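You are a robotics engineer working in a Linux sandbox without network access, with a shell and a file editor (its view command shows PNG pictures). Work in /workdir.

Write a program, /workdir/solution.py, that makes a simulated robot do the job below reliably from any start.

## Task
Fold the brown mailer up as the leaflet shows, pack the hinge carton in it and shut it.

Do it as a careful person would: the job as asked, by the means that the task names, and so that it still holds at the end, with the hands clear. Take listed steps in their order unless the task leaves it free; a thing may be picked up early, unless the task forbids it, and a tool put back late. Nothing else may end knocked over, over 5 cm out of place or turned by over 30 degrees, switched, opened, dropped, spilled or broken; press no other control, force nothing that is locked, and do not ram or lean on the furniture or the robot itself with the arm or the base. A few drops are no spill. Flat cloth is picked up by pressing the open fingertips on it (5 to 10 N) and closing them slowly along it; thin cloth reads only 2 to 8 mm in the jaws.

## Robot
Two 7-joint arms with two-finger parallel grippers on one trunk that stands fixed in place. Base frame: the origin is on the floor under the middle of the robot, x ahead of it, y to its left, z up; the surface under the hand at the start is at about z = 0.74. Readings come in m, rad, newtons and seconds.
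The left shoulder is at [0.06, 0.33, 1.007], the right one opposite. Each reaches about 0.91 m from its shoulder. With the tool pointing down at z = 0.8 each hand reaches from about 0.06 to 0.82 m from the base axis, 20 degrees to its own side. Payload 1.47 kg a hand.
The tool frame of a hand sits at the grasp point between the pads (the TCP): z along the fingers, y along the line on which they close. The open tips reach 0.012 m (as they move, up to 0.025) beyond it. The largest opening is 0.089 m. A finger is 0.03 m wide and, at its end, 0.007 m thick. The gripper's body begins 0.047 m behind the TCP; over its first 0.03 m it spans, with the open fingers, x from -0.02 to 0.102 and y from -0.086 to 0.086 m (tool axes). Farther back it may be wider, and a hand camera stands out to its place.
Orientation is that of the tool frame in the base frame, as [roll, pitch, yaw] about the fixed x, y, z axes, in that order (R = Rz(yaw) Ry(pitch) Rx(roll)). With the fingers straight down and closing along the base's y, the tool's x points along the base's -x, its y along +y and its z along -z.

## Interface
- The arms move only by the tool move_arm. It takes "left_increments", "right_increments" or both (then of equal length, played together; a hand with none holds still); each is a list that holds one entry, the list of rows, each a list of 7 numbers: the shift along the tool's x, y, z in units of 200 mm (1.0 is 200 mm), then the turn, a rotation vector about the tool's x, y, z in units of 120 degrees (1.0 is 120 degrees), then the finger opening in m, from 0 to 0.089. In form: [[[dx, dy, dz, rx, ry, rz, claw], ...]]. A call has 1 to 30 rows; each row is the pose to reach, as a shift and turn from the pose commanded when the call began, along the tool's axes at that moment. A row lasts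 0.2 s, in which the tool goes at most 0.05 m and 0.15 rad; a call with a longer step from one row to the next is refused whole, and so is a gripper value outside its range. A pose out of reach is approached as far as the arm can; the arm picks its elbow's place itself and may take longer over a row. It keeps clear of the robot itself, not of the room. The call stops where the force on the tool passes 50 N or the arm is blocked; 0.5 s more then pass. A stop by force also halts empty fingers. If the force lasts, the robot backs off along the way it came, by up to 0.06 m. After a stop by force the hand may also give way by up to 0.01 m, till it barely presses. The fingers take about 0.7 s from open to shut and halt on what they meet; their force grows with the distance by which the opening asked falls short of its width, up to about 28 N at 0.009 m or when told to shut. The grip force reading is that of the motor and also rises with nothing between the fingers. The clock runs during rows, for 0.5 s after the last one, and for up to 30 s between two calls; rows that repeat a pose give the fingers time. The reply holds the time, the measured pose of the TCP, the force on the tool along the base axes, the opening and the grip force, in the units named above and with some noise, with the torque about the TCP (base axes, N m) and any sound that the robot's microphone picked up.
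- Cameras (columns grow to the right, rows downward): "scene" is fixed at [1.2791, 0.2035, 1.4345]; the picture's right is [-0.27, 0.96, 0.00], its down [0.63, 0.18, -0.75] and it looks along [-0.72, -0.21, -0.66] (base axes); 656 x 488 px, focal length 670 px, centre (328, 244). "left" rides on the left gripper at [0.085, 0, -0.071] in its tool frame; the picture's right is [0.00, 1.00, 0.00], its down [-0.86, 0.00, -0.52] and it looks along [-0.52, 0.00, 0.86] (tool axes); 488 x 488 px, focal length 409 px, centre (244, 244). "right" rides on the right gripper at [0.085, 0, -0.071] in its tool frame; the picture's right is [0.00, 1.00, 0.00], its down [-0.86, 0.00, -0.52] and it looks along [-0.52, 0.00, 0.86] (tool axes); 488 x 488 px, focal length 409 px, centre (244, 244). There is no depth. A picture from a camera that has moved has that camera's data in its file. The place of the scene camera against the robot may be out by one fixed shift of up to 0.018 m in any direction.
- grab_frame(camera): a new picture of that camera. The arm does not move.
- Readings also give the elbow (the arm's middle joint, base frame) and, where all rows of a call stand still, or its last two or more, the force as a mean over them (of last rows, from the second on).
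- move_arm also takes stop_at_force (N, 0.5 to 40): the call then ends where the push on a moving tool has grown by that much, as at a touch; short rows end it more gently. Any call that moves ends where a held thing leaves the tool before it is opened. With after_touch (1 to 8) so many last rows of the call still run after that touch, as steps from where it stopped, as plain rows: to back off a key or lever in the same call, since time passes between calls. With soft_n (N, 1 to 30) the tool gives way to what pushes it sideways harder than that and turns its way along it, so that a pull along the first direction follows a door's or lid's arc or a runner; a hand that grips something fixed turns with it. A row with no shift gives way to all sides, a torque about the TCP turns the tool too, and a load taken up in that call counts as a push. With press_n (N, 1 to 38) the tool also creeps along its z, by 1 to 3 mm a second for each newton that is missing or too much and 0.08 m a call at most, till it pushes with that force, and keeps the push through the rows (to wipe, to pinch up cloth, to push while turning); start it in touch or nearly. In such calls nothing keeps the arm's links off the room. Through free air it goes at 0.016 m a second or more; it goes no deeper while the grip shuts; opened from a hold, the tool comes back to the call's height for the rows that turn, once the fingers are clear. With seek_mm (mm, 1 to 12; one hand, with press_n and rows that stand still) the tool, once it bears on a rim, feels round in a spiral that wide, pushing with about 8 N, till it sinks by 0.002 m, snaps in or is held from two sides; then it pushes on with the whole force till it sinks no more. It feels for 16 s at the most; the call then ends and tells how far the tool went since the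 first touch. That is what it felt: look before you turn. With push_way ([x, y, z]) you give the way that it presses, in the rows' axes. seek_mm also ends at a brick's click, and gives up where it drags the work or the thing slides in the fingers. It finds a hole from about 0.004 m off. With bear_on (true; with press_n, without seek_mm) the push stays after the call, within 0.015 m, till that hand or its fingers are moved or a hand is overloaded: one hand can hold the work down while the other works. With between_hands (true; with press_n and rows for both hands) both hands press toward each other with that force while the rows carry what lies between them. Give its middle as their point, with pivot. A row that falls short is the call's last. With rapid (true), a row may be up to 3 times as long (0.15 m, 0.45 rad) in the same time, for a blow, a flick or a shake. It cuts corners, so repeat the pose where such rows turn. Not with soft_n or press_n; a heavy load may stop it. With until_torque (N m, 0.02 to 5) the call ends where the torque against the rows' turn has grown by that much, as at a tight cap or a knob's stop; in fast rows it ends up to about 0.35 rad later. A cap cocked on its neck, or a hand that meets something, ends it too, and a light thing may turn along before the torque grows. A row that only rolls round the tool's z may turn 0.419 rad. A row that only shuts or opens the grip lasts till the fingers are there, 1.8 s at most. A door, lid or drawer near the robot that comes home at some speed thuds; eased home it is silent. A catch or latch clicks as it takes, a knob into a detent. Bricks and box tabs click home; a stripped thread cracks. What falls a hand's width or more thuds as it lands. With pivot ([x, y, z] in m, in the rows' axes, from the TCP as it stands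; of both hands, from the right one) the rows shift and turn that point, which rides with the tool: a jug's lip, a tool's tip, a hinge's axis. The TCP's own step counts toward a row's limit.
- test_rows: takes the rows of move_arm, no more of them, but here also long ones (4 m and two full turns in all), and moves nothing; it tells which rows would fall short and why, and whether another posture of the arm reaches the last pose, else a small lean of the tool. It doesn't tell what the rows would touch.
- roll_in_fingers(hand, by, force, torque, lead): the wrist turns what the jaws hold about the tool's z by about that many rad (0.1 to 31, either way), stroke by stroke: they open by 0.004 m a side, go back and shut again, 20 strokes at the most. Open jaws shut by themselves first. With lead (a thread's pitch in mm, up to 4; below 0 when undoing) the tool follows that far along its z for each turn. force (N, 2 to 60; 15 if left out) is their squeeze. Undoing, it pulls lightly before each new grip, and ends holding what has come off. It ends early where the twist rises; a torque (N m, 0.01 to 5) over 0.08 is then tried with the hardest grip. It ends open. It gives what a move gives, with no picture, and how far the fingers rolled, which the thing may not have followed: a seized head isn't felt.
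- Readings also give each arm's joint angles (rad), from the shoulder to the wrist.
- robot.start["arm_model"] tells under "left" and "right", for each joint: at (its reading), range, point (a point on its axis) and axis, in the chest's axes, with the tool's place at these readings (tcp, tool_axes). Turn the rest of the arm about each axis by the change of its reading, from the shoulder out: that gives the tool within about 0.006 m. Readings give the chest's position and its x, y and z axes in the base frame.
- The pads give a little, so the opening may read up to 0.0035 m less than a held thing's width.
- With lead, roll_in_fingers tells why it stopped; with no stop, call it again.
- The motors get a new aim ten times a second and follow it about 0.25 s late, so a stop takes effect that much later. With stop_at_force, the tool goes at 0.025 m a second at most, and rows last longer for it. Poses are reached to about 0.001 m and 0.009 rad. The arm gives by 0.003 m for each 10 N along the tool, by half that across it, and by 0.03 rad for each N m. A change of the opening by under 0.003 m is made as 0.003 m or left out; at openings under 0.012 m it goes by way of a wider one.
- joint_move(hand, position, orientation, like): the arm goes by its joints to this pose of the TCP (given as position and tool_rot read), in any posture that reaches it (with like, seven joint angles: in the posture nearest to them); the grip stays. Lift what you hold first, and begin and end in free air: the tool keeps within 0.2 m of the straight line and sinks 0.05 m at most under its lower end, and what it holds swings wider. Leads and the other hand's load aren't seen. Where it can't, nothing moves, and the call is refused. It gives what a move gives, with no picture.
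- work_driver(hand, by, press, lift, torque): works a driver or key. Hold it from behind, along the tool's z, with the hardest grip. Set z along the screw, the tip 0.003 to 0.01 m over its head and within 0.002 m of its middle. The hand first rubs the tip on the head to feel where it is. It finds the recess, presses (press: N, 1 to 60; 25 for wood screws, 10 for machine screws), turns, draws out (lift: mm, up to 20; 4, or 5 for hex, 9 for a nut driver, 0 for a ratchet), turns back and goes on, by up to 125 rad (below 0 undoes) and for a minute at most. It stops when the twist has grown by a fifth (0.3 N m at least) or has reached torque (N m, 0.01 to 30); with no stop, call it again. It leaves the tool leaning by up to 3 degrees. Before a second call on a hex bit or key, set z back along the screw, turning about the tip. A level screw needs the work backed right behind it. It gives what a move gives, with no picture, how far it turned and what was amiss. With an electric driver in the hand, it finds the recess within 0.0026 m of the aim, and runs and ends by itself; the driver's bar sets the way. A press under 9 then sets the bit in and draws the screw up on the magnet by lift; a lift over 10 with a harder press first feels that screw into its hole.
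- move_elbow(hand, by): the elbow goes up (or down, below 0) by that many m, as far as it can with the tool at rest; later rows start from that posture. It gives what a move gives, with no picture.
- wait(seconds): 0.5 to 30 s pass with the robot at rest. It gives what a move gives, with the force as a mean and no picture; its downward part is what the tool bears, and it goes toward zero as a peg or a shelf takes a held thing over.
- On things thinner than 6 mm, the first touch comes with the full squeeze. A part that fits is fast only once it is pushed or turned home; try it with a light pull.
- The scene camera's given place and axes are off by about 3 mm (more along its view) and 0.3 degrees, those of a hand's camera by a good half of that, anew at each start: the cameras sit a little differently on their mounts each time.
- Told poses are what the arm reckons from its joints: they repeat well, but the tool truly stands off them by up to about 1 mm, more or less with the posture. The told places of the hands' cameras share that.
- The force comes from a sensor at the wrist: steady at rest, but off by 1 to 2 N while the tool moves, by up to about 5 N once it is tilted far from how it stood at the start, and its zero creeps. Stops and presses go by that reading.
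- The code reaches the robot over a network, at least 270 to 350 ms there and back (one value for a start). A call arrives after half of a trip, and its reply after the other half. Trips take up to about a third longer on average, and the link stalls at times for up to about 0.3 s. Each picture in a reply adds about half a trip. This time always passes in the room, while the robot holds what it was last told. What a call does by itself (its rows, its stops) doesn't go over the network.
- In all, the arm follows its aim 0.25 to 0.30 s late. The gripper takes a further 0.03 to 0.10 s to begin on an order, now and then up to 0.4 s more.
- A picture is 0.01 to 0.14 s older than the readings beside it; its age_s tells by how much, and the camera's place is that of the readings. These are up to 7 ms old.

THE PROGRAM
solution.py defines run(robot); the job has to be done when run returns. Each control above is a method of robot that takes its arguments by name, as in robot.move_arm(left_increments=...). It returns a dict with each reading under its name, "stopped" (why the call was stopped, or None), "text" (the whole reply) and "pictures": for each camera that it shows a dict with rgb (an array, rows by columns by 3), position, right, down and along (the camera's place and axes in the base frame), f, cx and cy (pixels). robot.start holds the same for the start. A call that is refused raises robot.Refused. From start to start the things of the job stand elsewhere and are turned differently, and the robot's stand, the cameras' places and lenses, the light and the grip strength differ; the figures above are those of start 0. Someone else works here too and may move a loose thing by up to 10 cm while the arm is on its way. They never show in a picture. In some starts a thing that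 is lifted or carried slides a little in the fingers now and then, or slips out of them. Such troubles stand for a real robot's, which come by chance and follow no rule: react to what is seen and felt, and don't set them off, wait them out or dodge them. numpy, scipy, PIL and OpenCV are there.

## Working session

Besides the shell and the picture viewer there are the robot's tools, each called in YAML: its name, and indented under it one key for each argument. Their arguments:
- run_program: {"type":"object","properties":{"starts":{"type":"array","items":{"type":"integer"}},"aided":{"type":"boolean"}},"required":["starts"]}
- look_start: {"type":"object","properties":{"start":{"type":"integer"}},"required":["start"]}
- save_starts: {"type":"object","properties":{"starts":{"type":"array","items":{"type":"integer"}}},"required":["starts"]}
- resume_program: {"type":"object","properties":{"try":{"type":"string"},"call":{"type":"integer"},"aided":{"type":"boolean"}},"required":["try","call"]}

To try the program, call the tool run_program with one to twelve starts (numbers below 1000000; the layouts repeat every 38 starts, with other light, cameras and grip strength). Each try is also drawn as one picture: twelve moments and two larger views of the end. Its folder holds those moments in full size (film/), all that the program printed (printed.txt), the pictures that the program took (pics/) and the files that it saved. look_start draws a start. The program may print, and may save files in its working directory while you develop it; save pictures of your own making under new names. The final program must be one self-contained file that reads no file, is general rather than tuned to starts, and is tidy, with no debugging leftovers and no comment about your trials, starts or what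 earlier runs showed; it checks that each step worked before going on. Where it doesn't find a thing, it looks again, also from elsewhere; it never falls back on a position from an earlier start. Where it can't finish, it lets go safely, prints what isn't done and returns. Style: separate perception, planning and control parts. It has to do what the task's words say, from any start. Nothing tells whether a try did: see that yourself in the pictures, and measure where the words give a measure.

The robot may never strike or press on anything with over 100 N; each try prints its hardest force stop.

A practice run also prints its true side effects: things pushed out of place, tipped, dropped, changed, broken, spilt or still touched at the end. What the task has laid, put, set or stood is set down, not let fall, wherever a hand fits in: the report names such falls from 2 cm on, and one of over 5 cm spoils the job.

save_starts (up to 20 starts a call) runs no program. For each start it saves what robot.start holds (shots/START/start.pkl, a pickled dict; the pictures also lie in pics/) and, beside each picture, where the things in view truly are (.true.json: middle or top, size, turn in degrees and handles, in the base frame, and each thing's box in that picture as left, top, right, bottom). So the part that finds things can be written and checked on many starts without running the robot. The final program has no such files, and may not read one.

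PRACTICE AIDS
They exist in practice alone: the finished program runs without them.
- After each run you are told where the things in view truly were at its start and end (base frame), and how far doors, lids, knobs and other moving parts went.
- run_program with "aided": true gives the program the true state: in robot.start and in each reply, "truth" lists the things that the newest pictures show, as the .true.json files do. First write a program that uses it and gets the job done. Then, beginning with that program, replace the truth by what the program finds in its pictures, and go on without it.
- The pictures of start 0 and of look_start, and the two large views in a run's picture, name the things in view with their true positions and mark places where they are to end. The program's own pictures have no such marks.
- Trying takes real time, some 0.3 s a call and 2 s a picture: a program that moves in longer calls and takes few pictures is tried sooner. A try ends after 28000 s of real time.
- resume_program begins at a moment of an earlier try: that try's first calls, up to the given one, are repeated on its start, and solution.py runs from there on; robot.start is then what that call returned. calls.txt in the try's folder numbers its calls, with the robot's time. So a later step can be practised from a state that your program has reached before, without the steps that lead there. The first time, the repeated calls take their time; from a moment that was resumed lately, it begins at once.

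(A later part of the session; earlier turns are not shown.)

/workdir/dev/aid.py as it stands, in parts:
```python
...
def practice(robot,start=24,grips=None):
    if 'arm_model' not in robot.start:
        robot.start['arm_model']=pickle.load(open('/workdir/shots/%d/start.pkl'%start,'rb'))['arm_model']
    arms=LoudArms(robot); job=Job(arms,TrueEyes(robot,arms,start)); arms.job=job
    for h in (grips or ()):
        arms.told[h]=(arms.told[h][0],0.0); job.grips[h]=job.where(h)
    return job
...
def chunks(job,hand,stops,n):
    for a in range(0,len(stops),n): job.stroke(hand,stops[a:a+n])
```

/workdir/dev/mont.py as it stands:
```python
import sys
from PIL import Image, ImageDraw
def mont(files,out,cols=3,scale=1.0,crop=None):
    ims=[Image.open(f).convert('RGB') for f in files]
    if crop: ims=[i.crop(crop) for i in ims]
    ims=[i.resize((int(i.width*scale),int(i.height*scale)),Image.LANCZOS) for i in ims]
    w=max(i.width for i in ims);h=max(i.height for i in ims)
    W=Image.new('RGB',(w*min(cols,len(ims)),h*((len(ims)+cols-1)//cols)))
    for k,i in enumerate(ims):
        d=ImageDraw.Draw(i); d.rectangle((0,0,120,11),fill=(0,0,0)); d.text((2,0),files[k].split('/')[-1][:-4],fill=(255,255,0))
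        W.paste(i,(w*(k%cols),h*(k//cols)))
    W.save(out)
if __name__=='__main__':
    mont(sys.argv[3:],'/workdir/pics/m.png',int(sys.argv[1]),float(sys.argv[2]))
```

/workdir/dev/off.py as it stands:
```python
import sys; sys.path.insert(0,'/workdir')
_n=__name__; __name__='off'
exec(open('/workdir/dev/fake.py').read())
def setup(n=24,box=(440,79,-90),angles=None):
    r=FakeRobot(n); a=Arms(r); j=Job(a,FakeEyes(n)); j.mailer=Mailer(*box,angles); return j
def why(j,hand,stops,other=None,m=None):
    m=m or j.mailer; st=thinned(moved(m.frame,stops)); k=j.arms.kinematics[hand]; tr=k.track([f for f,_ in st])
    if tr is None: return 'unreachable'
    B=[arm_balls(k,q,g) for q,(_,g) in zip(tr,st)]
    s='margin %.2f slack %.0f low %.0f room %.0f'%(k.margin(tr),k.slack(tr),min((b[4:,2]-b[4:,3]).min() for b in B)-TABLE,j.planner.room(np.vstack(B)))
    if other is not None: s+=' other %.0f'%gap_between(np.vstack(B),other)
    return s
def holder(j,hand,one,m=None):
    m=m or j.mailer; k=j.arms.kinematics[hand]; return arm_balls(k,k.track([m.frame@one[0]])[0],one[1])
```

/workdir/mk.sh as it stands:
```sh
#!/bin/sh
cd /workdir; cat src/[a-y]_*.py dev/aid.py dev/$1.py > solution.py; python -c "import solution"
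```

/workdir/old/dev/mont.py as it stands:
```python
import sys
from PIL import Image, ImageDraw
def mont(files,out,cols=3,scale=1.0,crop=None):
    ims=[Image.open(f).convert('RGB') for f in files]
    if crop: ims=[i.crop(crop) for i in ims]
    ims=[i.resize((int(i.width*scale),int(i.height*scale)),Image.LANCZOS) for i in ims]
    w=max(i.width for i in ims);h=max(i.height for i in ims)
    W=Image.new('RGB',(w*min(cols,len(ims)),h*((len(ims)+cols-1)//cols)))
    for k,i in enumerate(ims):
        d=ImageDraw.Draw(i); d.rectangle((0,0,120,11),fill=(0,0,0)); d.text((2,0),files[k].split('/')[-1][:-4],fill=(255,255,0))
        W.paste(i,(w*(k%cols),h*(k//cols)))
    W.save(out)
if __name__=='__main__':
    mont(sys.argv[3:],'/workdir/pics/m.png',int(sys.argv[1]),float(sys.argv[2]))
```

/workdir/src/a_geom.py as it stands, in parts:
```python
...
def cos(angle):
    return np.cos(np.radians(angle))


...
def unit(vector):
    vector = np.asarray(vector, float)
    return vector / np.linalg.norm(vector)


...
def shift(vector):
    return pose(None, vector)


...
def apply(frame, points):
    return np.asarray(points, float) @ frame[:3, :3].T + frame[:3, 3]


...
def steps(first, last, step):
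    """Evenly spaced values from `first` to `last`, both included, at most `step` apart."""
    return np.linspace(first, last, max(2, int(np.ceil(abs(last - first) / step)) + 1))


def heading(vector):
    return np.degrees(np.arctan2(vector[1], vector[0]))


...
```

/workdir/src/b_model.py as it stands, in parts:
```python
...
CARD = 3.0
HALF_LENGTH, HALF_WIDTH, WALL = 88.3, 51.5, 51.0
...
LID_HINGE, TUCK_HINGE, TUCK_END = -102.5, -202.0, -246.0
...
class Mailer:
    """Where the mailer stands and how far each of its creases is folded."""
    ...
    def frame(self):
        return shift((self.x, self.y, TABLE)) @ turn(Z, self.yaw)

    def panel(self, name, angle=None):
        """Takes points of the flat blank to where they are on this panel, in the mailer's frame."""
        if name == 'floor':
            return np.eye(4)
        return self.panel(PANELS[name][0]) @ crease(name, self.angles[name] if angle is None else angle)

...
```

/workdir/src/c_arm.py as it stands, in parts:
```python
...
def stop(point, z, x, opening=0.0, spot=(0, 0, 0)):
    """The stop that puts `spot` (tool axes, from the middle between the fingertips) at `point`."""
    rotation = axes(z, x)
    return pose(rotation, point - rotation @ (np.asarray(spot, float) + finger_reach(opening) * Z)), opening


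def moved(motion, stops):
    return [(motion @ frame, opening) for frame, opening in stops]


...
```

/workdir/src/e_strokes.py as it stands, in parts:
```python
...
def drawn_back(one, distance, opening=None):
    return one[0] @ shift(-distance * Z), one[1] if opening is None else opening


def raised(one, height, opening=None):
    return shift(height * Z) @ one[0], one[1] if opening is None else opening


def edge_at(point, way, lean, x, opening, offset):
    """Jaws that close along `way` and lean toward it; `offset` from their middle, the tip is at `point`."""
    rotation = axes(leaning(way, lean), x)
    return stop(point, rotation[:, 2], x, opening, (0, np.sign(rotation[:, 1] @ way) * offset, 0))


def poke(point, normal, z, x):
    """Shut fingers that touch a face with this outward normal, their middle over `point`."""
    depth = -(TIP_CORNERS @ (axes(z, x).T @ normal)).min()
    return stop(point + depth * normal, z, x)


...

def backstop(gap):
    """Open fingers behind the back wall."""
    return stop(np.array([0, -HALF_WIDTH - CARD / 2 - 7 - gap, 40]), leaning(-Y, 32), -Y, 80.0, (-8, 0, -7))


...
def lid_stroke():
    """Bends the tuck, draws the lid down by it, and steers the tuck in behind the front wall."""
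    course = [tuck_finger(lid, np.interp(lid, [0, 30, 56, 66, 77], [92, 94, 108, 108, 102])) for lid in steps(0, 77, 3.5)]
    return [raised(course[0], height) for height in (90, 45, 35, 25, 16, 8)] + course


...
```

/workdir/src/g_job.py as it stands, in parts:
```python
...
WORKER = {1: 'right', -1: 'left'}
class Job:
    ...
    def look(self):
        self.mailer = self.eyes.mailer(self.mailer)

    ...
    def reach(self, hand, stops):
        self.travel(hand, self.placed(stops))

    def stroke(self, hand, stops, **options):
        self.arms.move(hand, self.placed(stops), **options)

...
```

View /workdir/runs/040_start24/film.png

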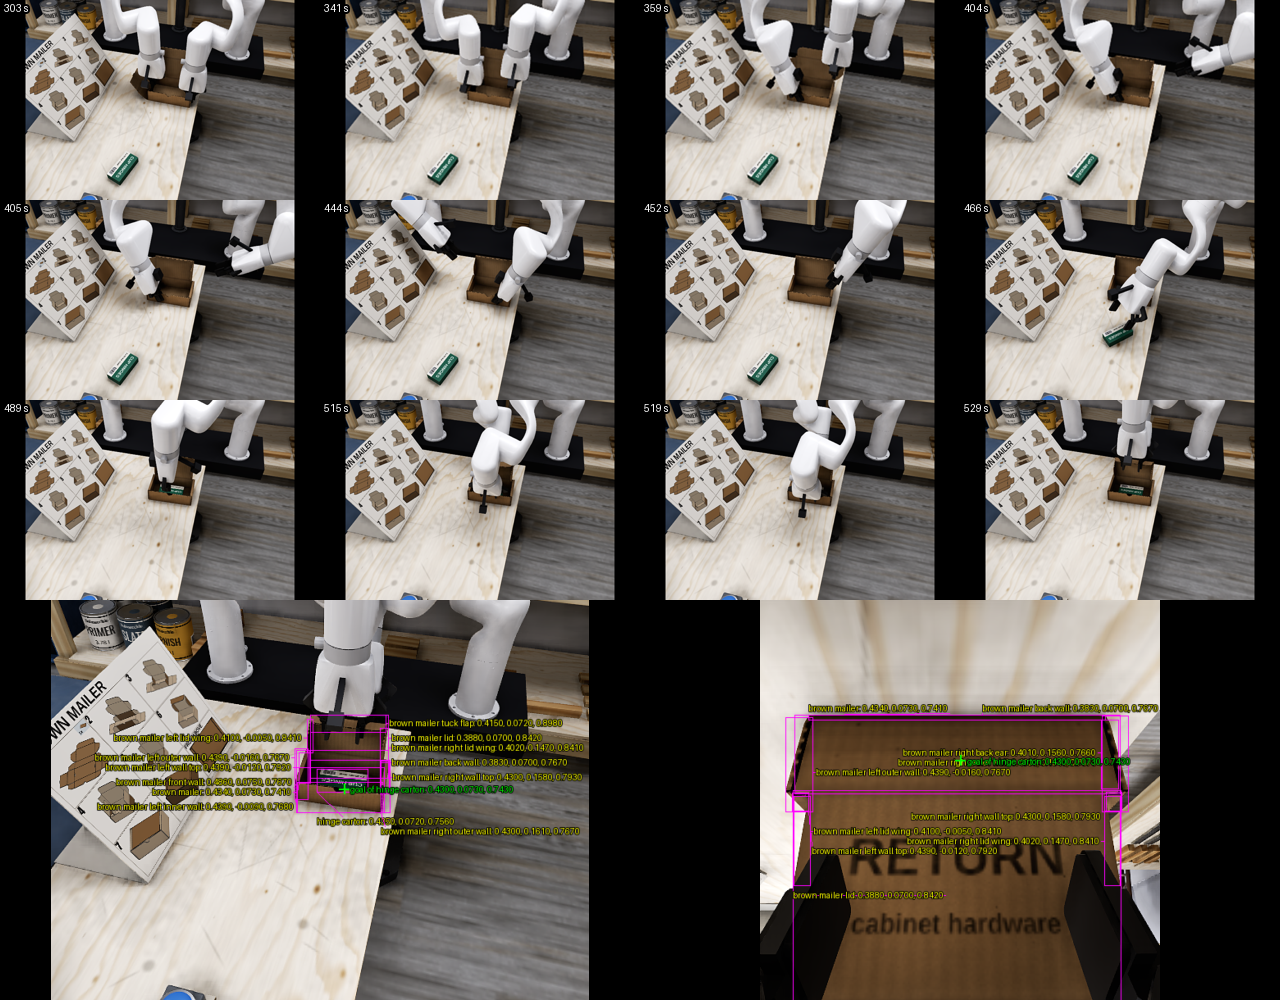

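```bash
cd /workdir
python - <<'EOF'
s=open('/workdir/src/e_strokes.py').read()
a=s.index("def backstop(")
s=s[:a]+'''def backstop(end, gap):
    """Shut fingers behind the back wall, leaning back and toward one end."""
    return poke(np.array([0, -HALF_WIDTH - CARD / 2 - 2 - gap, 38]), -Y, -unit((0.68 * end, -0.42, 0.6)), -Y)


def lid_vee(lid, tuck, flip):
    """Jaws astride the tuck's crease: one fingertip is on the lid and the other on the tuck."""
    mailer = Mailer(0, 0, 0, {'back': 90, 'lid': lid, 'tuck': tuck})
    rear = apply(mailer.panel('lid'), (0, TUCK_HINGE + 30, 0))
    across = apply(mailer.panel('tuck'), (0, TUCK_HINGE - 22, 0)) - rear
    return stop(rear + across / 2, np.cross(across, X), flip * X, np.linalg.norm(across))


def lid_finger(lid, lean, flip, opening=60.0):
    """Open jaws with one fingertip on the lid."""
    point = apply(Mailer(0, 0, 0, {'back': 90, 'lid': lid}).panel('lid'), (0, TUCK_HINGE + 30, 0))
    return edge_at(point, Y, lean, flip * X, opening, -opening / 2)


def lid_stroke(flip):
    """Bends the tuck, swings the lid down with the tuck behind the front wall, and presses the lid flush."""
    course = [drawn_back(lid_vee(lid, np.interp(lid, [0, 30, 55, 66, 75], [100, 102, 112, 112, 106]), flip), -1.5)
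              for lid in steps(0, 75, 3.5)]
    entry = moved(shift(-4 * Y), [drawn_back(course[0], distance, course[0][1] + 10) for distance in (90, 35, 22, 12, 5)])
    press = [lid_finger(lid, np.interp(lid, [76, 82], [24, 0]), flip, np.interp(lid, [76, 80], [42, 60]))
             for lid in (*steps(76, 82, 1.2), *steps(84, 93, 2))]
    return entry + course, press
'''
open('/workdir/src/e_strokes.py','w').write(s)
EOF
cat > /tmp/t.py <<'EOF'
exec(open('/workdir/dev/off.py').read())
A={'front':90,'back':88}
for box in ((432,73,-87),(480,75,-90),(440,235,-90),(440,-20,-90)):
  j=setup(24,box,A); m=j.mailer; print(box); j.planner.things['leaflet'].frame[1,3]=box[1]-372
  for end in (1,-1):
    H=holder(j,WORKER[end],backstop(end,0)); print(' stop',end,why(j,WORKER[end],[raised(backstop(end,25),60),backstop(end,0)]))
    for flip in (1,-1): print('  vee',flip,why(j,WORKER[-end],sum(lid_stroke(flip),[]),H))
print([ (np.round(heading(f[1:3,2])+90),round(g)) for f,g in lid_stroke(1)[0]])
EOF
python /tmp/t.py; sed -n '215,224p' runs/040_start24/calls.txt | tr '\n' ';'
```

```text
(432, 73, -87)
 stop 1 margin 0.36 slack 370 low 36 room 106
  vee 1 margin 0.38 slack 141 low 86 room 217 other -2
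  vee -1 margin 0.05 slack 8 low 86 room 230 other 5
 stop -1 margin 0.07 slack 448 low 36 room 281
  vee 1 unreachable
  vee -1 margin 0.76 slack 59 low 86 room 178 other -2
(480, 75, -90)
 stop 1 margin 0.48 slack 338 low 36 room 92
  vee 1 margin 0.38 slack 97 low 86 room 187 other -2
  vee -1 unreachable
 stop -1 margin 0.37 slack 376 low 36 room 285
  vee 1 unreachable
  vee -1 margin 0.86 slack 25 low 86 room 154 other -2
(440, 235, -90)
 stop 1 margin 0.87 slack 243 low 36 room 116
  vee 1 unreachable
  vee -1 unreachable
 stop -1 margin 0.08 slack 445 low 36 room 285
  vee 1 unreachable
  vee -1 unreachable
(440, -20, -90)
 stop 1 margin 0.18 slack 417 low 36 room 122
  vee 1 margin 0.64 slack 87 low 86 room 208 other -2
  vee -1 unreachable
 stop -1 margin 0.25 slack 397 low 36 room 285
  vee 1 unreachable
  vee -1 margin 0.51 slack 107 low 86 room 208 other -2
[(np.float64(50.0), 46), (np.float64(50.0), 46), (np.float64(50.0), 46), (np.float64(50.0), 46), (np.float64(50.0), 46), (np.float64(50.0), 36), (np.float64(46.0), 36), (np.float64(43.0), 36), (np.float64(39.0), 36), (np.float64(36.0), 36), (np.float64(32.0), 36), (np.float64(29.0), 36), (np.float64(25.0), 36), (np.float64(22.0), 36), (np.float64(18.0), 36), (np.float64(14.0), 35), (np.float64(11.0), 35), (np.float64(7.0), 34), (np.float64(3.0), 34), (np.float64(-1.0), 33), (np.float64(-5.0), 33), (np.float64(-9.0), 32), (np.float64(-12.0), 32), (np.float64(-15.0), 32), (np.float64(-19.0), 32), (np.float64(-22.0), 33), (np.float64(-25.0), 34), (np.float64(-27.0), 34)]
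215 478.1 s move_arm;216 479.3 s move_arm;217 480.6 s move_arm;218 482.8 s move_arm;219 483.1 s grab_frame;220 485.1 s move_arm;221 487.8 s move_arm;222 488.1 s grab_frame;223 488.5 s grab_frame;224 490.4 s move_arm;
```

```bash
cd /workdir && python - <<'EOF'
s=open('/workdir/src/e_strokes.py').read()
a=s.index("def lid_vee(")
s=s[:a]+'''def lid_vee(lid, tuck, flip):
    """Jaws astride the tuck's crease: one fingertip is on the tuck and the other on the lid."""
    mailer = Mailer(0, 0, 0, {'back': 90, 'lid': lid, 'tuck': tuck})
    panel, lean = mailer.panel('lid'), np.interp(lid, [0, 55, 75], [-24, 0, 10])
    point = apply(mailer.panel('tuck'), (0, TUCK_HINGE - np.interp(lid, [0, 55, 75], [29, 25, 21]), 0))
    opening = (point - panel[:3, 3]) @ panel[:3, 2] / cos(lid - lean)
    return edge_at(point, Y, lean, flip * X, opening, opening / 2)


def lid_finger(lid, flip):
    """Open jaws with one fingertip on the lid, and the other clear of the front wall."""
    point = apply(Mailer(0, 0, 0, {'back': 90, 'lid': lid}).panel('lid'), (0, TUCK_HINGE + 44, 0))
    opening = np.interp(lid, [76, 79], [54, 72])
    return edge_at(point, Y, np.interp(lid, [76, 82], [8, 0]), flip * X, opening, -opening / 2)


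def lid_stroke(flip):
    """Bends the tuck, swings the lid down with the tuck behind the front wall, and presses the lid flush."""
    course = [drawn_back(lid_vee(lid, np.interp(lid, [0, 30, 55, 66, 75], [100, 102, 112, 112, 106]), flip), -1.5)
              for lid in steps(0, 75, 3.5)]
    entry = moved(shift(-4 * Y), [drawn_back(course[0], distance, course[0][1] + 10) for distance in (90, 42, 30, 18, 8)])
    return entry + course, [lid_finger(lid, flip) for lid in (*steps(76, 82, 1), *steps(84, 93, 2))]
'''
open('/workdir/src/e_strokes.py','w').write(s)
EOF
python /tmp/t.py | sed 's/np.float64//g'
```

```text
(432, 73, -87)
 stop 1 margin 0.36 slack 370 low 36 room 106
  vee 1 margin 0.56 slack 212 low 93 room 216 other 30
  vee -1 margin 0.22 slack 212 low 93 room 238 other 30
 stop -1 margin 0.07 slack 448 low 36 room 281
  vee 1 margin 0.13 slack 122 low 93 room 202 other 30
  vee -1 margin 0.94 slack 122 low 93 room 202 other 30
(480, 75, -90)
 stop 1 margin 0.48 slack 338 low 36 room 92
  vee 1 margin 0.64 slack 170 low 93 room 194 other 30
  vee -1 margin 0.39 slack 170 low 93 room 194 other 30
 stop -1 margin 0.37 slack 376 low 36 room 285
  vee 1 margin 0.17 slack 87 low 93 room 185 other 30
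  vee -1 margin 1.06 slack 87 low 93 room 185 other 30
(440, 235, -90)
 stop 1 margin 0.87 slack 243 low 36 room 116
  vee 1 margin 0.23 slack 261 low 92 room 214 other 30
  vee -1 margin 0.23 slack 261 low 92 room 276 other 30
 stop -1 margin 0.08 slack 445 low 36 room 285
  vee 1 margin 0.09 slack 1 low 92 room 98 other 30
  vee -1 margin 0.58 slack 1 low 92 room 98 other 13
(440, -20, -90)
 stop 1 margin 0.18 slack 417 low 36 room 122
  vee 1 margin 0.81 slack 152 low 93 room 214 other 30
  vee -1 margin 0.14 slack 152 low 93 room 216 other 30
 stop -1 margin 0.25 slack 397 low 36 room 285
  vee 1 margin 0.19 slack 175 low 93 room 214 other 30
  vee -1 margin 0.69 slack 175 low 93 room 216 other 30
[((24.0), 43), ((24.0), 43), ((24.0), 43), ((24.0), 43), ((24.0), 43), ((24.0), 33), ((23.0), 33), ((21.0), 34), ((20.0), 34), ((18.0), 34), ((17.0), 35), ((15.0), 35), ((14.0), 36), ((12.0), 37), ((11.0), 37), ((9.0), 38), ((8.0), 39), ((6.0), 39), ((5.0), 40), ((3.0), 41), ((2.0), 43), ((0.0), 44), ((-1.0), 45), ((-3.0), 46), ((-5.0), 47), ((-7.0), 48), ((-8.0), 50), ((-10.0), 52)]
```

```bash
cd /workdir && cat > dev/e17.py <<'EOF'
def run(robot):
    j=practice(robot,24); j.arms.loud=True; a=j.arms
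    j.reach('right',[raised(backstop(1,25),60),backstop(1,0)]); j.stroke('right',[backstop(1,25),backstop(1,8),backstop(1,0)])
    L,P=lid_stroke(1); j.reach('left',L+P); chunks(j,'left',L[1:6],5); chunks(j,'left',L[6:],3); j.look()
    for c in ('left',): robot.grab_frame(camera=c)
    chunks(j,'left',P[:7],7); chunks(j,'left',P[7:],2)
    j.stroke('left',[raised(P[-1],15),raised(P[-1],110)]); j.stroke('right',[backstop(1,25),raised(backstop(1,25),80)]); j.look(); robot.grab_frame(camera='left')
EOF
./mk.sh e17
```

```text
(no output)
```

resume_program:
  try: "040_start24"
  call: 221
  aided: true

```text
start 24: the program ran to its end; ended at 529 s after 28 calls; force stops 0; side effects: none; picture: runs/041_start24/film.png
truly, at the start (base frame, m): brown mailer middle [0.566, 0.059, 0.741], turned -179.0 degrees; hinge carton middle [0.816, -0.001, 0.753], turned -17.0 degrees; brown mailer inside top [0.567, 0.055, 0.743], turned -179.0 degrees; mailer leaflet middle [0.55, -0.304, 0.873], turned 180.0 degrees; brown mailer right front ear middle [0.457, 0.132, 0.741], turned to -0.0 degrees (shut 90.0, open 0.0); brown mailer right wall top middle [0.424, 0.056, 0.741], turned to -0.0 degrees (shut 90.0, open 0.0); brown mailer right inner wall middle [0.396, 0.055, 0.741], turned to 0.0 degrees (shut 90.0, open 0.0); brown mailer right outer wall middle [0.452, 0.057, 0.741], turned to -0.0 degrees (shut 90.0, open 0.0); brown mailer front wall middle [0.565, 0.136, 0.741], turned to 0.0 degrees (shut 90.0, open 0.0); brown mailer right lid wing middle [0.475, -0.096, 0.741], turned to 0.0 degrees (shut 90.0, open 0.0); brown mailer tuck flap middle [0.572, -0.165, 0.741], turned to -0.0 degrees (shut 90.0, open 0.0); brown mailer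 right back ear middle [0.461, -0.019, 0.741], turned to 0.0 degrees (shut 90.0, open 0.0); brown mailer lid middle [0.57, -0.093, 0.741], turned to -0.0 degrees (shut 90.0, open 0.0); brown mailer back wall middle [0.568, -0.018, 0.741], turned to -0.0 degrees (shut 90.0, open 0.0); brown mailer left front ear middle [0.672, 0.138, 0.741], turned to -0.0 degrees (shut 90.0, open 0.0); brown mailer left lid wing middle [0.665, -0.092, 0.741], turned to 0.0 degrees (shut 90.0, open 0.0)
truly, at the end (base frame, m): brown mailer middle [0.432, 0.073, 0.741], turned 93.0 degrees; hinge carton middle [0.432, 0.072, 0.756], turned -87.0 degrees; brown mailer inside top [0.428, 0.073, 0.743], turned 93.0 degrees; brown mailer tuck flap middle [0.48, 0.076, 0.853], turned to 48.7 degrees (shut 90.0, open 0.0); brown mailer lid middle [0.42, 0.072, 0.824], turned to 48.9 degrees (shut 90.0, open 0.0); brown mailer back wall middle [0.381, 0.07, 0.767], turned to 91.4 degrees (shut 90.0, open 0.0); brown mailer left lid wing middle [0.437, -0.003, 0.811], turned to 93.1 degrees (shut 90.0, open 0.0); brown mailer right lid wing middle [0.428, 0.148, 0.811], turned to 95.1 degrees (shut 90.0, open 0.0); brown mailer left wall top middle [0.437, -0.012, 0.792], turned to 91.9 degrees (shut 90.0, open 0.0); brown mailer front wall middle [0.484, 0.076, 0.767], turned to 89.9 degrees (shut 90.0, open 0.0); brown mailer right wall top middle [0.427, 0.158, 0.793], turned to 90.5 degrees (shut 90.0, open 0.0); brown mailer left inner wall middle [0.437, -0.008, 0.768], turned to 87.3 degrees (shut 90.0, open 0.0); brown mailer left outer wall middle [0.437, -0.015, 0.767], turned to 89.5 degrees (shut 90.0, open 0.0); brown mailer right outer wall middle [0.427, 0.161, 0.767], turned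 to 89.4 degrees (shut 90.0, open 0.0); mailer leaflet middle [0.55, -0.304, 0.873], turned 180.0 degrees
truly, parts that move: brown mailer right front ear turns from 90 (shut) to 0 (open) degrees: -0 at the start, -0 to 89.4 on the way, 89.4 at the end; brown mailer right wall top turns from 90 (shut) to 0 (open) degrees: -0 at the start, -0 to 90.6 on the way, 90.5 at the end; brown mailer right inner wall turns from 90 (shut) to 0 (open) degrees: 0 at the start, 0 to 88.7 on the way, 88.7 at the end; brown mailer right outer wall turns from 90 (shut) to 0 (open) degrees: -0 at the start, -0 to 89.5 on the way, 89.4 at the end; brown mailer front wall turns from 90 (shut) to 0 (open) degrees: 0 at the start, 0 to 91.5 on the way, 89.9 at the end; brown mailer right lid wing turns from 90 (shut) to 0 (open) degrees: 0 at the start, 0 to 96.9 on the way, 95.1 at the end; brown mailer tuck flap turns from 90 (shut) to 0 (open) degrees: -0 at the start, -0 to 103 on the way, 48.7 at the end; brown mailer right back ear turns from 90 (shut) to 0 (open) degrees: 0 at the start, 0 to 89.4 on the way, 89.4 at the end
survey (431.0 73.0 -87.0) front=90 back=89 tuck=51 w+=93 o+=89 t+=92 i+=87 fe-=89 w-=95 o-=89 t-=90 i-=89
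   496 r[  0.4 -66.4  37.2] F[ 0.3 -0.3 -0.2] g0.0 box [0.1 1. ] 0 t0 front=90 back=90 tuck=51 w+=93 o+=89 t+=92 i+=87 fe-=89 w-=95 o-=89 t-=90 i-=89
   497 l[ -0.1  99.1 148.9] F[-0.2 -0.1  0.2] g43.7/0N box [0.1 1. ] 0 t0 
   505 l[ -0.1 -36.2 141.5] F[-1.2  0.5  4. ] g34.1/1N box [0.1 1. ] 0 t0 lid=4 tuck=96
   507 l[ -0.1 -21.4 135.5] F[-0.2  0.1  3.9] g34.1/1N box [0.1 1. ] 0 t0 back=91 lid=12 tuck=100
   508 l[ -0.2  -8.1 127.9] F[-1.4  0.3  4.2] g34.1/1N box [0.1 1. ] 0 t0 lid=20 tuck=101
   510 l[  0.1   3.7 117.6] F[-0.3  0.8  3.7] g37.2/1N box [0.1 1. ] 0 t0 lid=30
   512 l[  0.1  11.8 105.4] F[-0.   1.9  3.8] g41.1/2N box [0.1 1. ] 0 t0 lid=40 tuck=103
   513 l[ 0.2 17.8 94. ] F[-0.4  3.2  7.3] g42.4/4N box [-0.  0.] 0 t0 lid=48
   515 l[-0.2 20.8 80.2] F[-0.9  3.3  6.6] g46.8/4N box [-0.1 -1. ] 0 t0 lid=58
   516 l[-0.3 22.9 72.7] F[-3.7 -0.5 16.7] g52.5 box [-0.1 -1. ] 0 t0 lid=63 tuck=98
   517 l[ 0.  24.2 71.6] F[-4.7 -1.4 22.6] g52.8 box [-0.1 -1. ] 0 t0 
  see  t=517 tilt 0 (430.0 73.0 -87.0) front=88 back=92 lid=63 tuck=97 w+=93 o+=89 t+=92 i+=87 fe-=89 w-=95 o-=89 t-=90 i-=89
   520 l[-0.4 39.1 62. ] F[-1.  -0.6  2.8] g72.8 box [0.1 2. ] 0 t0 lid=79 tuck=58 fe+=89
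   522 l[-0.4 39.6 58.8] F[-0.1  0.   3. ] g72.3 box [0.1 2. ] 0 t0 lid=82
   523 l[-0.5 40.  57.4] F[-0.7 -1.3  6. ] g73.3 box [0.1 2. ] 0 t0 lid=84 tuck=53
   524 l[-0.6 40.3 56.1] F[-1.9 -2.4 10.1] g73.6 box [0.1 2. ] 0 t0 tuck=48
   526 l[ -0.2  39.8 161.1] F[ 0.   0.  -0.1] g72.0 box [0.1 2. ] 0 t0 lid=49
   528 r[  0.4 -91.8 118. ] F[0.6 0.8 0. ] g0.0 box [0.1 2. ] 0 t0 
  see  t=528 tilt 0 (432.0 73.0 -87.0) front=90 back=91 lid=49 tuck=49 fe+=89 w+=93 o+=90 t+=92 i+=87 fe-=89 w-=95 o-=89 t-=90 i-=89
```

```bash
cd /workdir && python - <<'EOF'
s=open('/workdir/src/e_strokes.py').read()
s=s.replace("np.interp(lid, [0, 55, 75], [-24, 0, 10])","np.interp(lid, [0, 66], [-24, 12])")
s=s.replace("np.interp(lid, [0, 55, 75], [29, 25, 21])","np.interp(lid, [0, 66, 77], [29, 23, 19])")
s=s.replace("np.interp(lid, [0, 30, 55, 66, 75], [100, 102, 112, 112, 106])","np.interp(lid, [0, 25, 52, 66, 77], [100, 104, 126, 126, 115])").replace("steps(0, 75, 3.5)","steps(0, 77, 3.5)")
s=s.replace("np.interp(lid, [76, 79], [54, 72])","np.interp(lid, [77, 80], [48, 72])").replace("np.interp(lid, [76, 82], [8, 0])","np.interp(lid, [77, 83], [12, 0])").replace("(*steps(76, 82, 1), *steps(84, 93, 2))","(*steps(78, 83, 1), *steps(85, 95, 2))")
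open('/workdir/src/e_strokes.py','w').write(s)
EOF
sed -i 's/chunks(j,.left.,P\[:7\],7); chunks(j,.left.,P\[7:\],2)/chunks(j,"left",P[:6],3); chunks(j,"left",P[6:],2)/' dev/e17.py; ./mk.sh e17; python /tmp/t.py | sed 's/np.float64//g' | tail -1
```

```text
[((24.0), 43), ((24.0), 43), ((24.0), 43), ((24.0), 43), ((24.0), 43), ((24.0), 33), ((22.0), 33), ((20.0), 33), ((18.0), 33), ((16.0), 34), ((14.0), 34), ((13.0), 34), ((11.0), 34), ((9.0), 34), ((7.0), 34), ((5.0), 34), ((3.0), 34), ((1.0), 34), ((-1.0), 33), ((-3.0), 33), ((-5.0), 33), ((-7.0), 33), ((-8.0), 34), ((-10.0), 35), ((-12.0), 36), ((-12.0), 39), ((-12.0), 42), ((-12.0), 46)]
```

resume_program:
  try: "040_start24"
  call: 221
  aided: true

```text
start 24: the program ran to its end; ended at 530 s after 29 calls; force stops 0; side effects: none; picture: runs/042_start24/film.png
truly, at the start (base frame, m): brown mailer middle [0.566, 0.059, 0.741], turned -179.0 degrees; hinge carton middle [0.816, -0.001, 0.753], turned -17.0 degrees; brown mailer inside top [0.567, 0.055, 0.743], turned -179.0 degrees; mailer leaflet middle [0.55, -0.304, 0.873], turned 180.0 degrees; brown mailer right front ear middle [0.457, 0.132, 0.741], turned to -0.0 degrees (shut 90.0, open 0.0); brown mailer right wall top middle [0.424, 0.056, 0.741], turned to -0.0 degrees (shut 90.0, open 0.0); brown mailer right inner wall middle [0.396, 0.055, 0.741], turned to 0.0 degrees (shut 90.0, open 0.0); brown mailer right outer wall middle [0.452, 0.057, 0.741], turned to -0.0 degrees (shut 90.0, open 0.0); brown mailer front wall middle [0.565, 0.136, 0.741], turned to 0.0 degrees (shut 90.0, open 0.0); brown mailer right lid wing middle [0.475, -0.096, 0.741], turned to 0.0 degrees (shut 90.0, open 0.0); brown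 mailer tuck flap middle [0.572, -0.165, 0.741], turned to -0.0 degrees (shut 90.0, open 0.0); brown mailer right back ear middle [0.461, -0.019, 0.741], turned to 0.0 degrees (shut 90.0, open 0.0); brown mailer lid middle [0.57, -0.093, 0.741], turned to -0.0 degrees (shut 90.0, open 0.0); brown mailer back wall middle [0.568, -0.018, 0.741], turned to -0.0 degrees (shut 90.0, open 0.0); brown mailer left front ear middle [0.672, 0.138, 0.741], turned to -0.0 degrees (shut 90.0, open 0.0); brown mailer left lid wing middle [0.665, -0.092, 0.741], turned to 0.0 degrees (shut 90.0, open 0.0)
truly, at the end (base frame, m): brown mailer middle [0.434, 0.073, 0.741], turned 93.0 degrees; brown mailer back wall middle [0.383, 0.07, 0.767], turned to 91.5 degrees (shut 90.0, open 0.0); brown mailer lid middle [0.433, 0.073, 0.79], turned to 91.2 degrees (shut 90.0, open 0.0); brown mailer left wall top middle [0.439, -0.012, 0.792], turned to 91.9 degrees (shut 90.0, open 0.0); brown mailer front wall middle [0.485, 0.076, 0.767], turned to 89.0 degrees (shut 90.0, open 0.0); brown mailer tuck flap middle [0.482, 0.076, 0.766], turned to 88.3 degrees (shut 90.0, open 0.0); brown mailer right wall top middle [0.428, 0.158, 0.793], turned to 90.5 degrees (shut 90.0, open 0.0); brown mailer left lid wing middle [0.438, -0.003, 0.772], turned to 93.1 degrees (shut 90.0, open 0.0); brown mailer left inner wall middle [0.438, -0.008, 0.768], turned to 87.3 degrees (shut 90.0, open 0.0); brown mailer left outer wall middle [0.439, -0.015, 0.767], turned to 89.4 degrees (shut 90.0, open 0.0); brown mailer right lid wing middle [0.429, 0.148, 0.772], turned to 95.1 degrees (shut 90.0, open 0.0); brown mailer left front ear middle [0.468, -0.01, 0.766], turned to 89.4 degrees (shut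 90.0, open 0.0); brown mailer right front ear middle [0.458, 0.16, 0.766], turned to 89.4 degrees (shut 90.0, open 0.0); brown mailer right inner wall middle [0.429, 0.154, 0.768], turned to 88.7 degrees (shut 90.0, open 0.0); brown mailer right outer wall middle [0.428, 0.161, 0.767], turned to 89.4 degrees (shut 90.0, open 0.0); mailer leaflet middle [0.55, -0.304, 0.873], turned 180.0 degrees
truly, parts that move: brown mailer right front ear turns from 90 (shut) to 0 (open) degrees: -0 at the start, -0 to 89.4 on the way, 89.4 at the end; brown mailer right wall top turns from 90 (shut) to 0 (open) degrees: -0 at the start, -0 to 90.5 on the way, 90.5 at the end; brown mailer right inner wall turns from 90 (shut) to 0 (open) degrees: 0 at the start, 0 to 88.7 on the way, 88.7 at the end; brown mailer right outer wall turns from 90 (shut) to 0 (open) degrees: -0 at the start, -0 to 89.4 on the way, 89.4 at the end; brown mailer front wall turns from 90 (shut) to 0 (open) degrees: 0 at the start, 0 to 89.5 on the way, 89 at the end; brown mailer right lid wing turns from 90 (shut) to 0 (open) degrees: 0 at the start, 0 to 95.1 on the way, 95.1 at the end; brown mailer tuck flap turns from 90 (shut) to 0 (open) degrees: -0 at the start, -0 to 122.2 on the way, 88.3 at the end; brown mailer right back ear turns from 90 (shut) to 0 (open) degrees: 0 at the start, 0 to 0 on the way, 0 at the end
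survey (431.0 73.0 -87.0) front=90 back=89 tuck=51 fe+=89 w+=93 o+=89 t+=92 i+=87 w-=95 o-=89 t-=90 i-=89
   496 r[  0.4 -66.4  37.3] F[ 0.3 -0.3 -0.2] g0.0 box [0.1 1. ] 0 t0 front=90 back=90 tuck=51 fe+=89 w+=93 o+=89 t+=92 i+=87 w-=95 o-=89 t-=90 i-=89
   497 l[ -0.1  99.1 148.9] F[-0.2 -0.1  0.2] g43.7/0N box [0.1 1. ] 0 t0 
   505 l[  0.1 -36.6 141. ] F[-1.   0.5  3.9] g34.1/1N box [0.1 1. ] 0 t0 lid=4 tuck=97
   507 l[  0.1 -21.1 136. ] F[-2.2  0.5  4.7] g34.1/1N box [0.1 1. ] 0 t0 back=91 lid=12 tuck=100
   508 l[  0.1  -7.6 128. ] F[-1.6  1.   5.4] g34.1/2N box [0.1 1. ] 0 t0 lid=21 tuck=102
   510 l[  0.4   3.7 116.9] F[-0.   1.2  4.4] g34.1/1N box [0.1 1. ] 0 t0 lid=31 tuck=107
   511 l[  0.5  11.  105.6] F[-0.8  2.   7.5] g35.6/3N box [-0.  0.] 0 t0 lid=39 tuck=109
   513 l[ 0.3 18.  94.1] F[-0.7  4.2  8.7] g34.3/5N box [-0.  0.] 0 t0 lid=50 tuck=113
   514 l[ 0.5 21.7 79.9] F[0.1 3.9 7.3] g35.1/6N box [-0.1 -1. ] 0 t0 lid=62 tuck=122
   516 l[-0.2 23.  66. ] F[0.7 3.7 5.5] g43.9/6N box [-0.1 -1. ] 0 t0 lid=71 tuck=115
   518 l[-0.2 23.4 61.6] F[-0.   3.2  5.1] g48.1/4N box [-0.1 -1. ] 0 t0 lid=74 tuck=109
  see  t=518 tilt 0 (430.0 73.0 -87.0) front=90 back=91 lid=74 tuck=109 fe+=89 w+=93 o+=90 t+=92 i+=87 w-=95 o-=89 t-=90 i-=89
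   520 l[ 0.2 38.3 60.5] F[-0.3 -1.4  2.9] g72.3 box [0.2 3. ] 0 t0 tuck=100 fe-=89
   522 l[ 0.2 39.2 62.1] F[-0.  -0.9  3. ] g72.3 box [0.2 4. ] 0 t0 lid=79 tuck=99
   523 l[ 0.5 39.8 58.6] F[ 0.7 -0.2  3.5] g72.3 box [0.2 4. ] 0 t0 lid=83 tuck=96
   524 l[ 0.5 40.3 55.7] F[ 0.2 -1.   4.8] g72.8 box [0.2 4. ] 0 t0 lid=87 tuck=93
   526 l[ 0.5 40.4 51.9] F[ 0.3 -1.2  5.8] g72.8 box [0.2 4. ] 0 t0 lid=91 tuck=88
   527 l[ -0.3  39.6 159. ] F[0.  0.2 0.2] g72.0 box [0.2 4. ] 0 t0 
   529 r[  0.6 -91.9 117.4] F[0.7 0.5 0.1] g0.0 box [0.2 4. ] 0 t0 
  see  t=529 tilt 0 (434.0 73.0 -87.0) front=89 back=92 lid=91 tuck=88 fe+=89 w+=93 o+=89 t+=92 i+=87 fe-=89 w-=95 o-=89 t-=90 i-=89
```

```bash
cd /workdir
P=runs/042_start24/pics; ls $P; python dev/mont.py 3 1.0 $(ls $P/*_scene.png | tail -1) $(ls $P/*_left.png | tail -2)
```

```text
274_scene.json
274_scene.png
275_left.json
275_left.png
276_right.json
276_right.png
293_scene.json
293_scene.png
294_left.json
294_left.png
302_scene.json
302_scene.png
303_left.json
303_left.png
```

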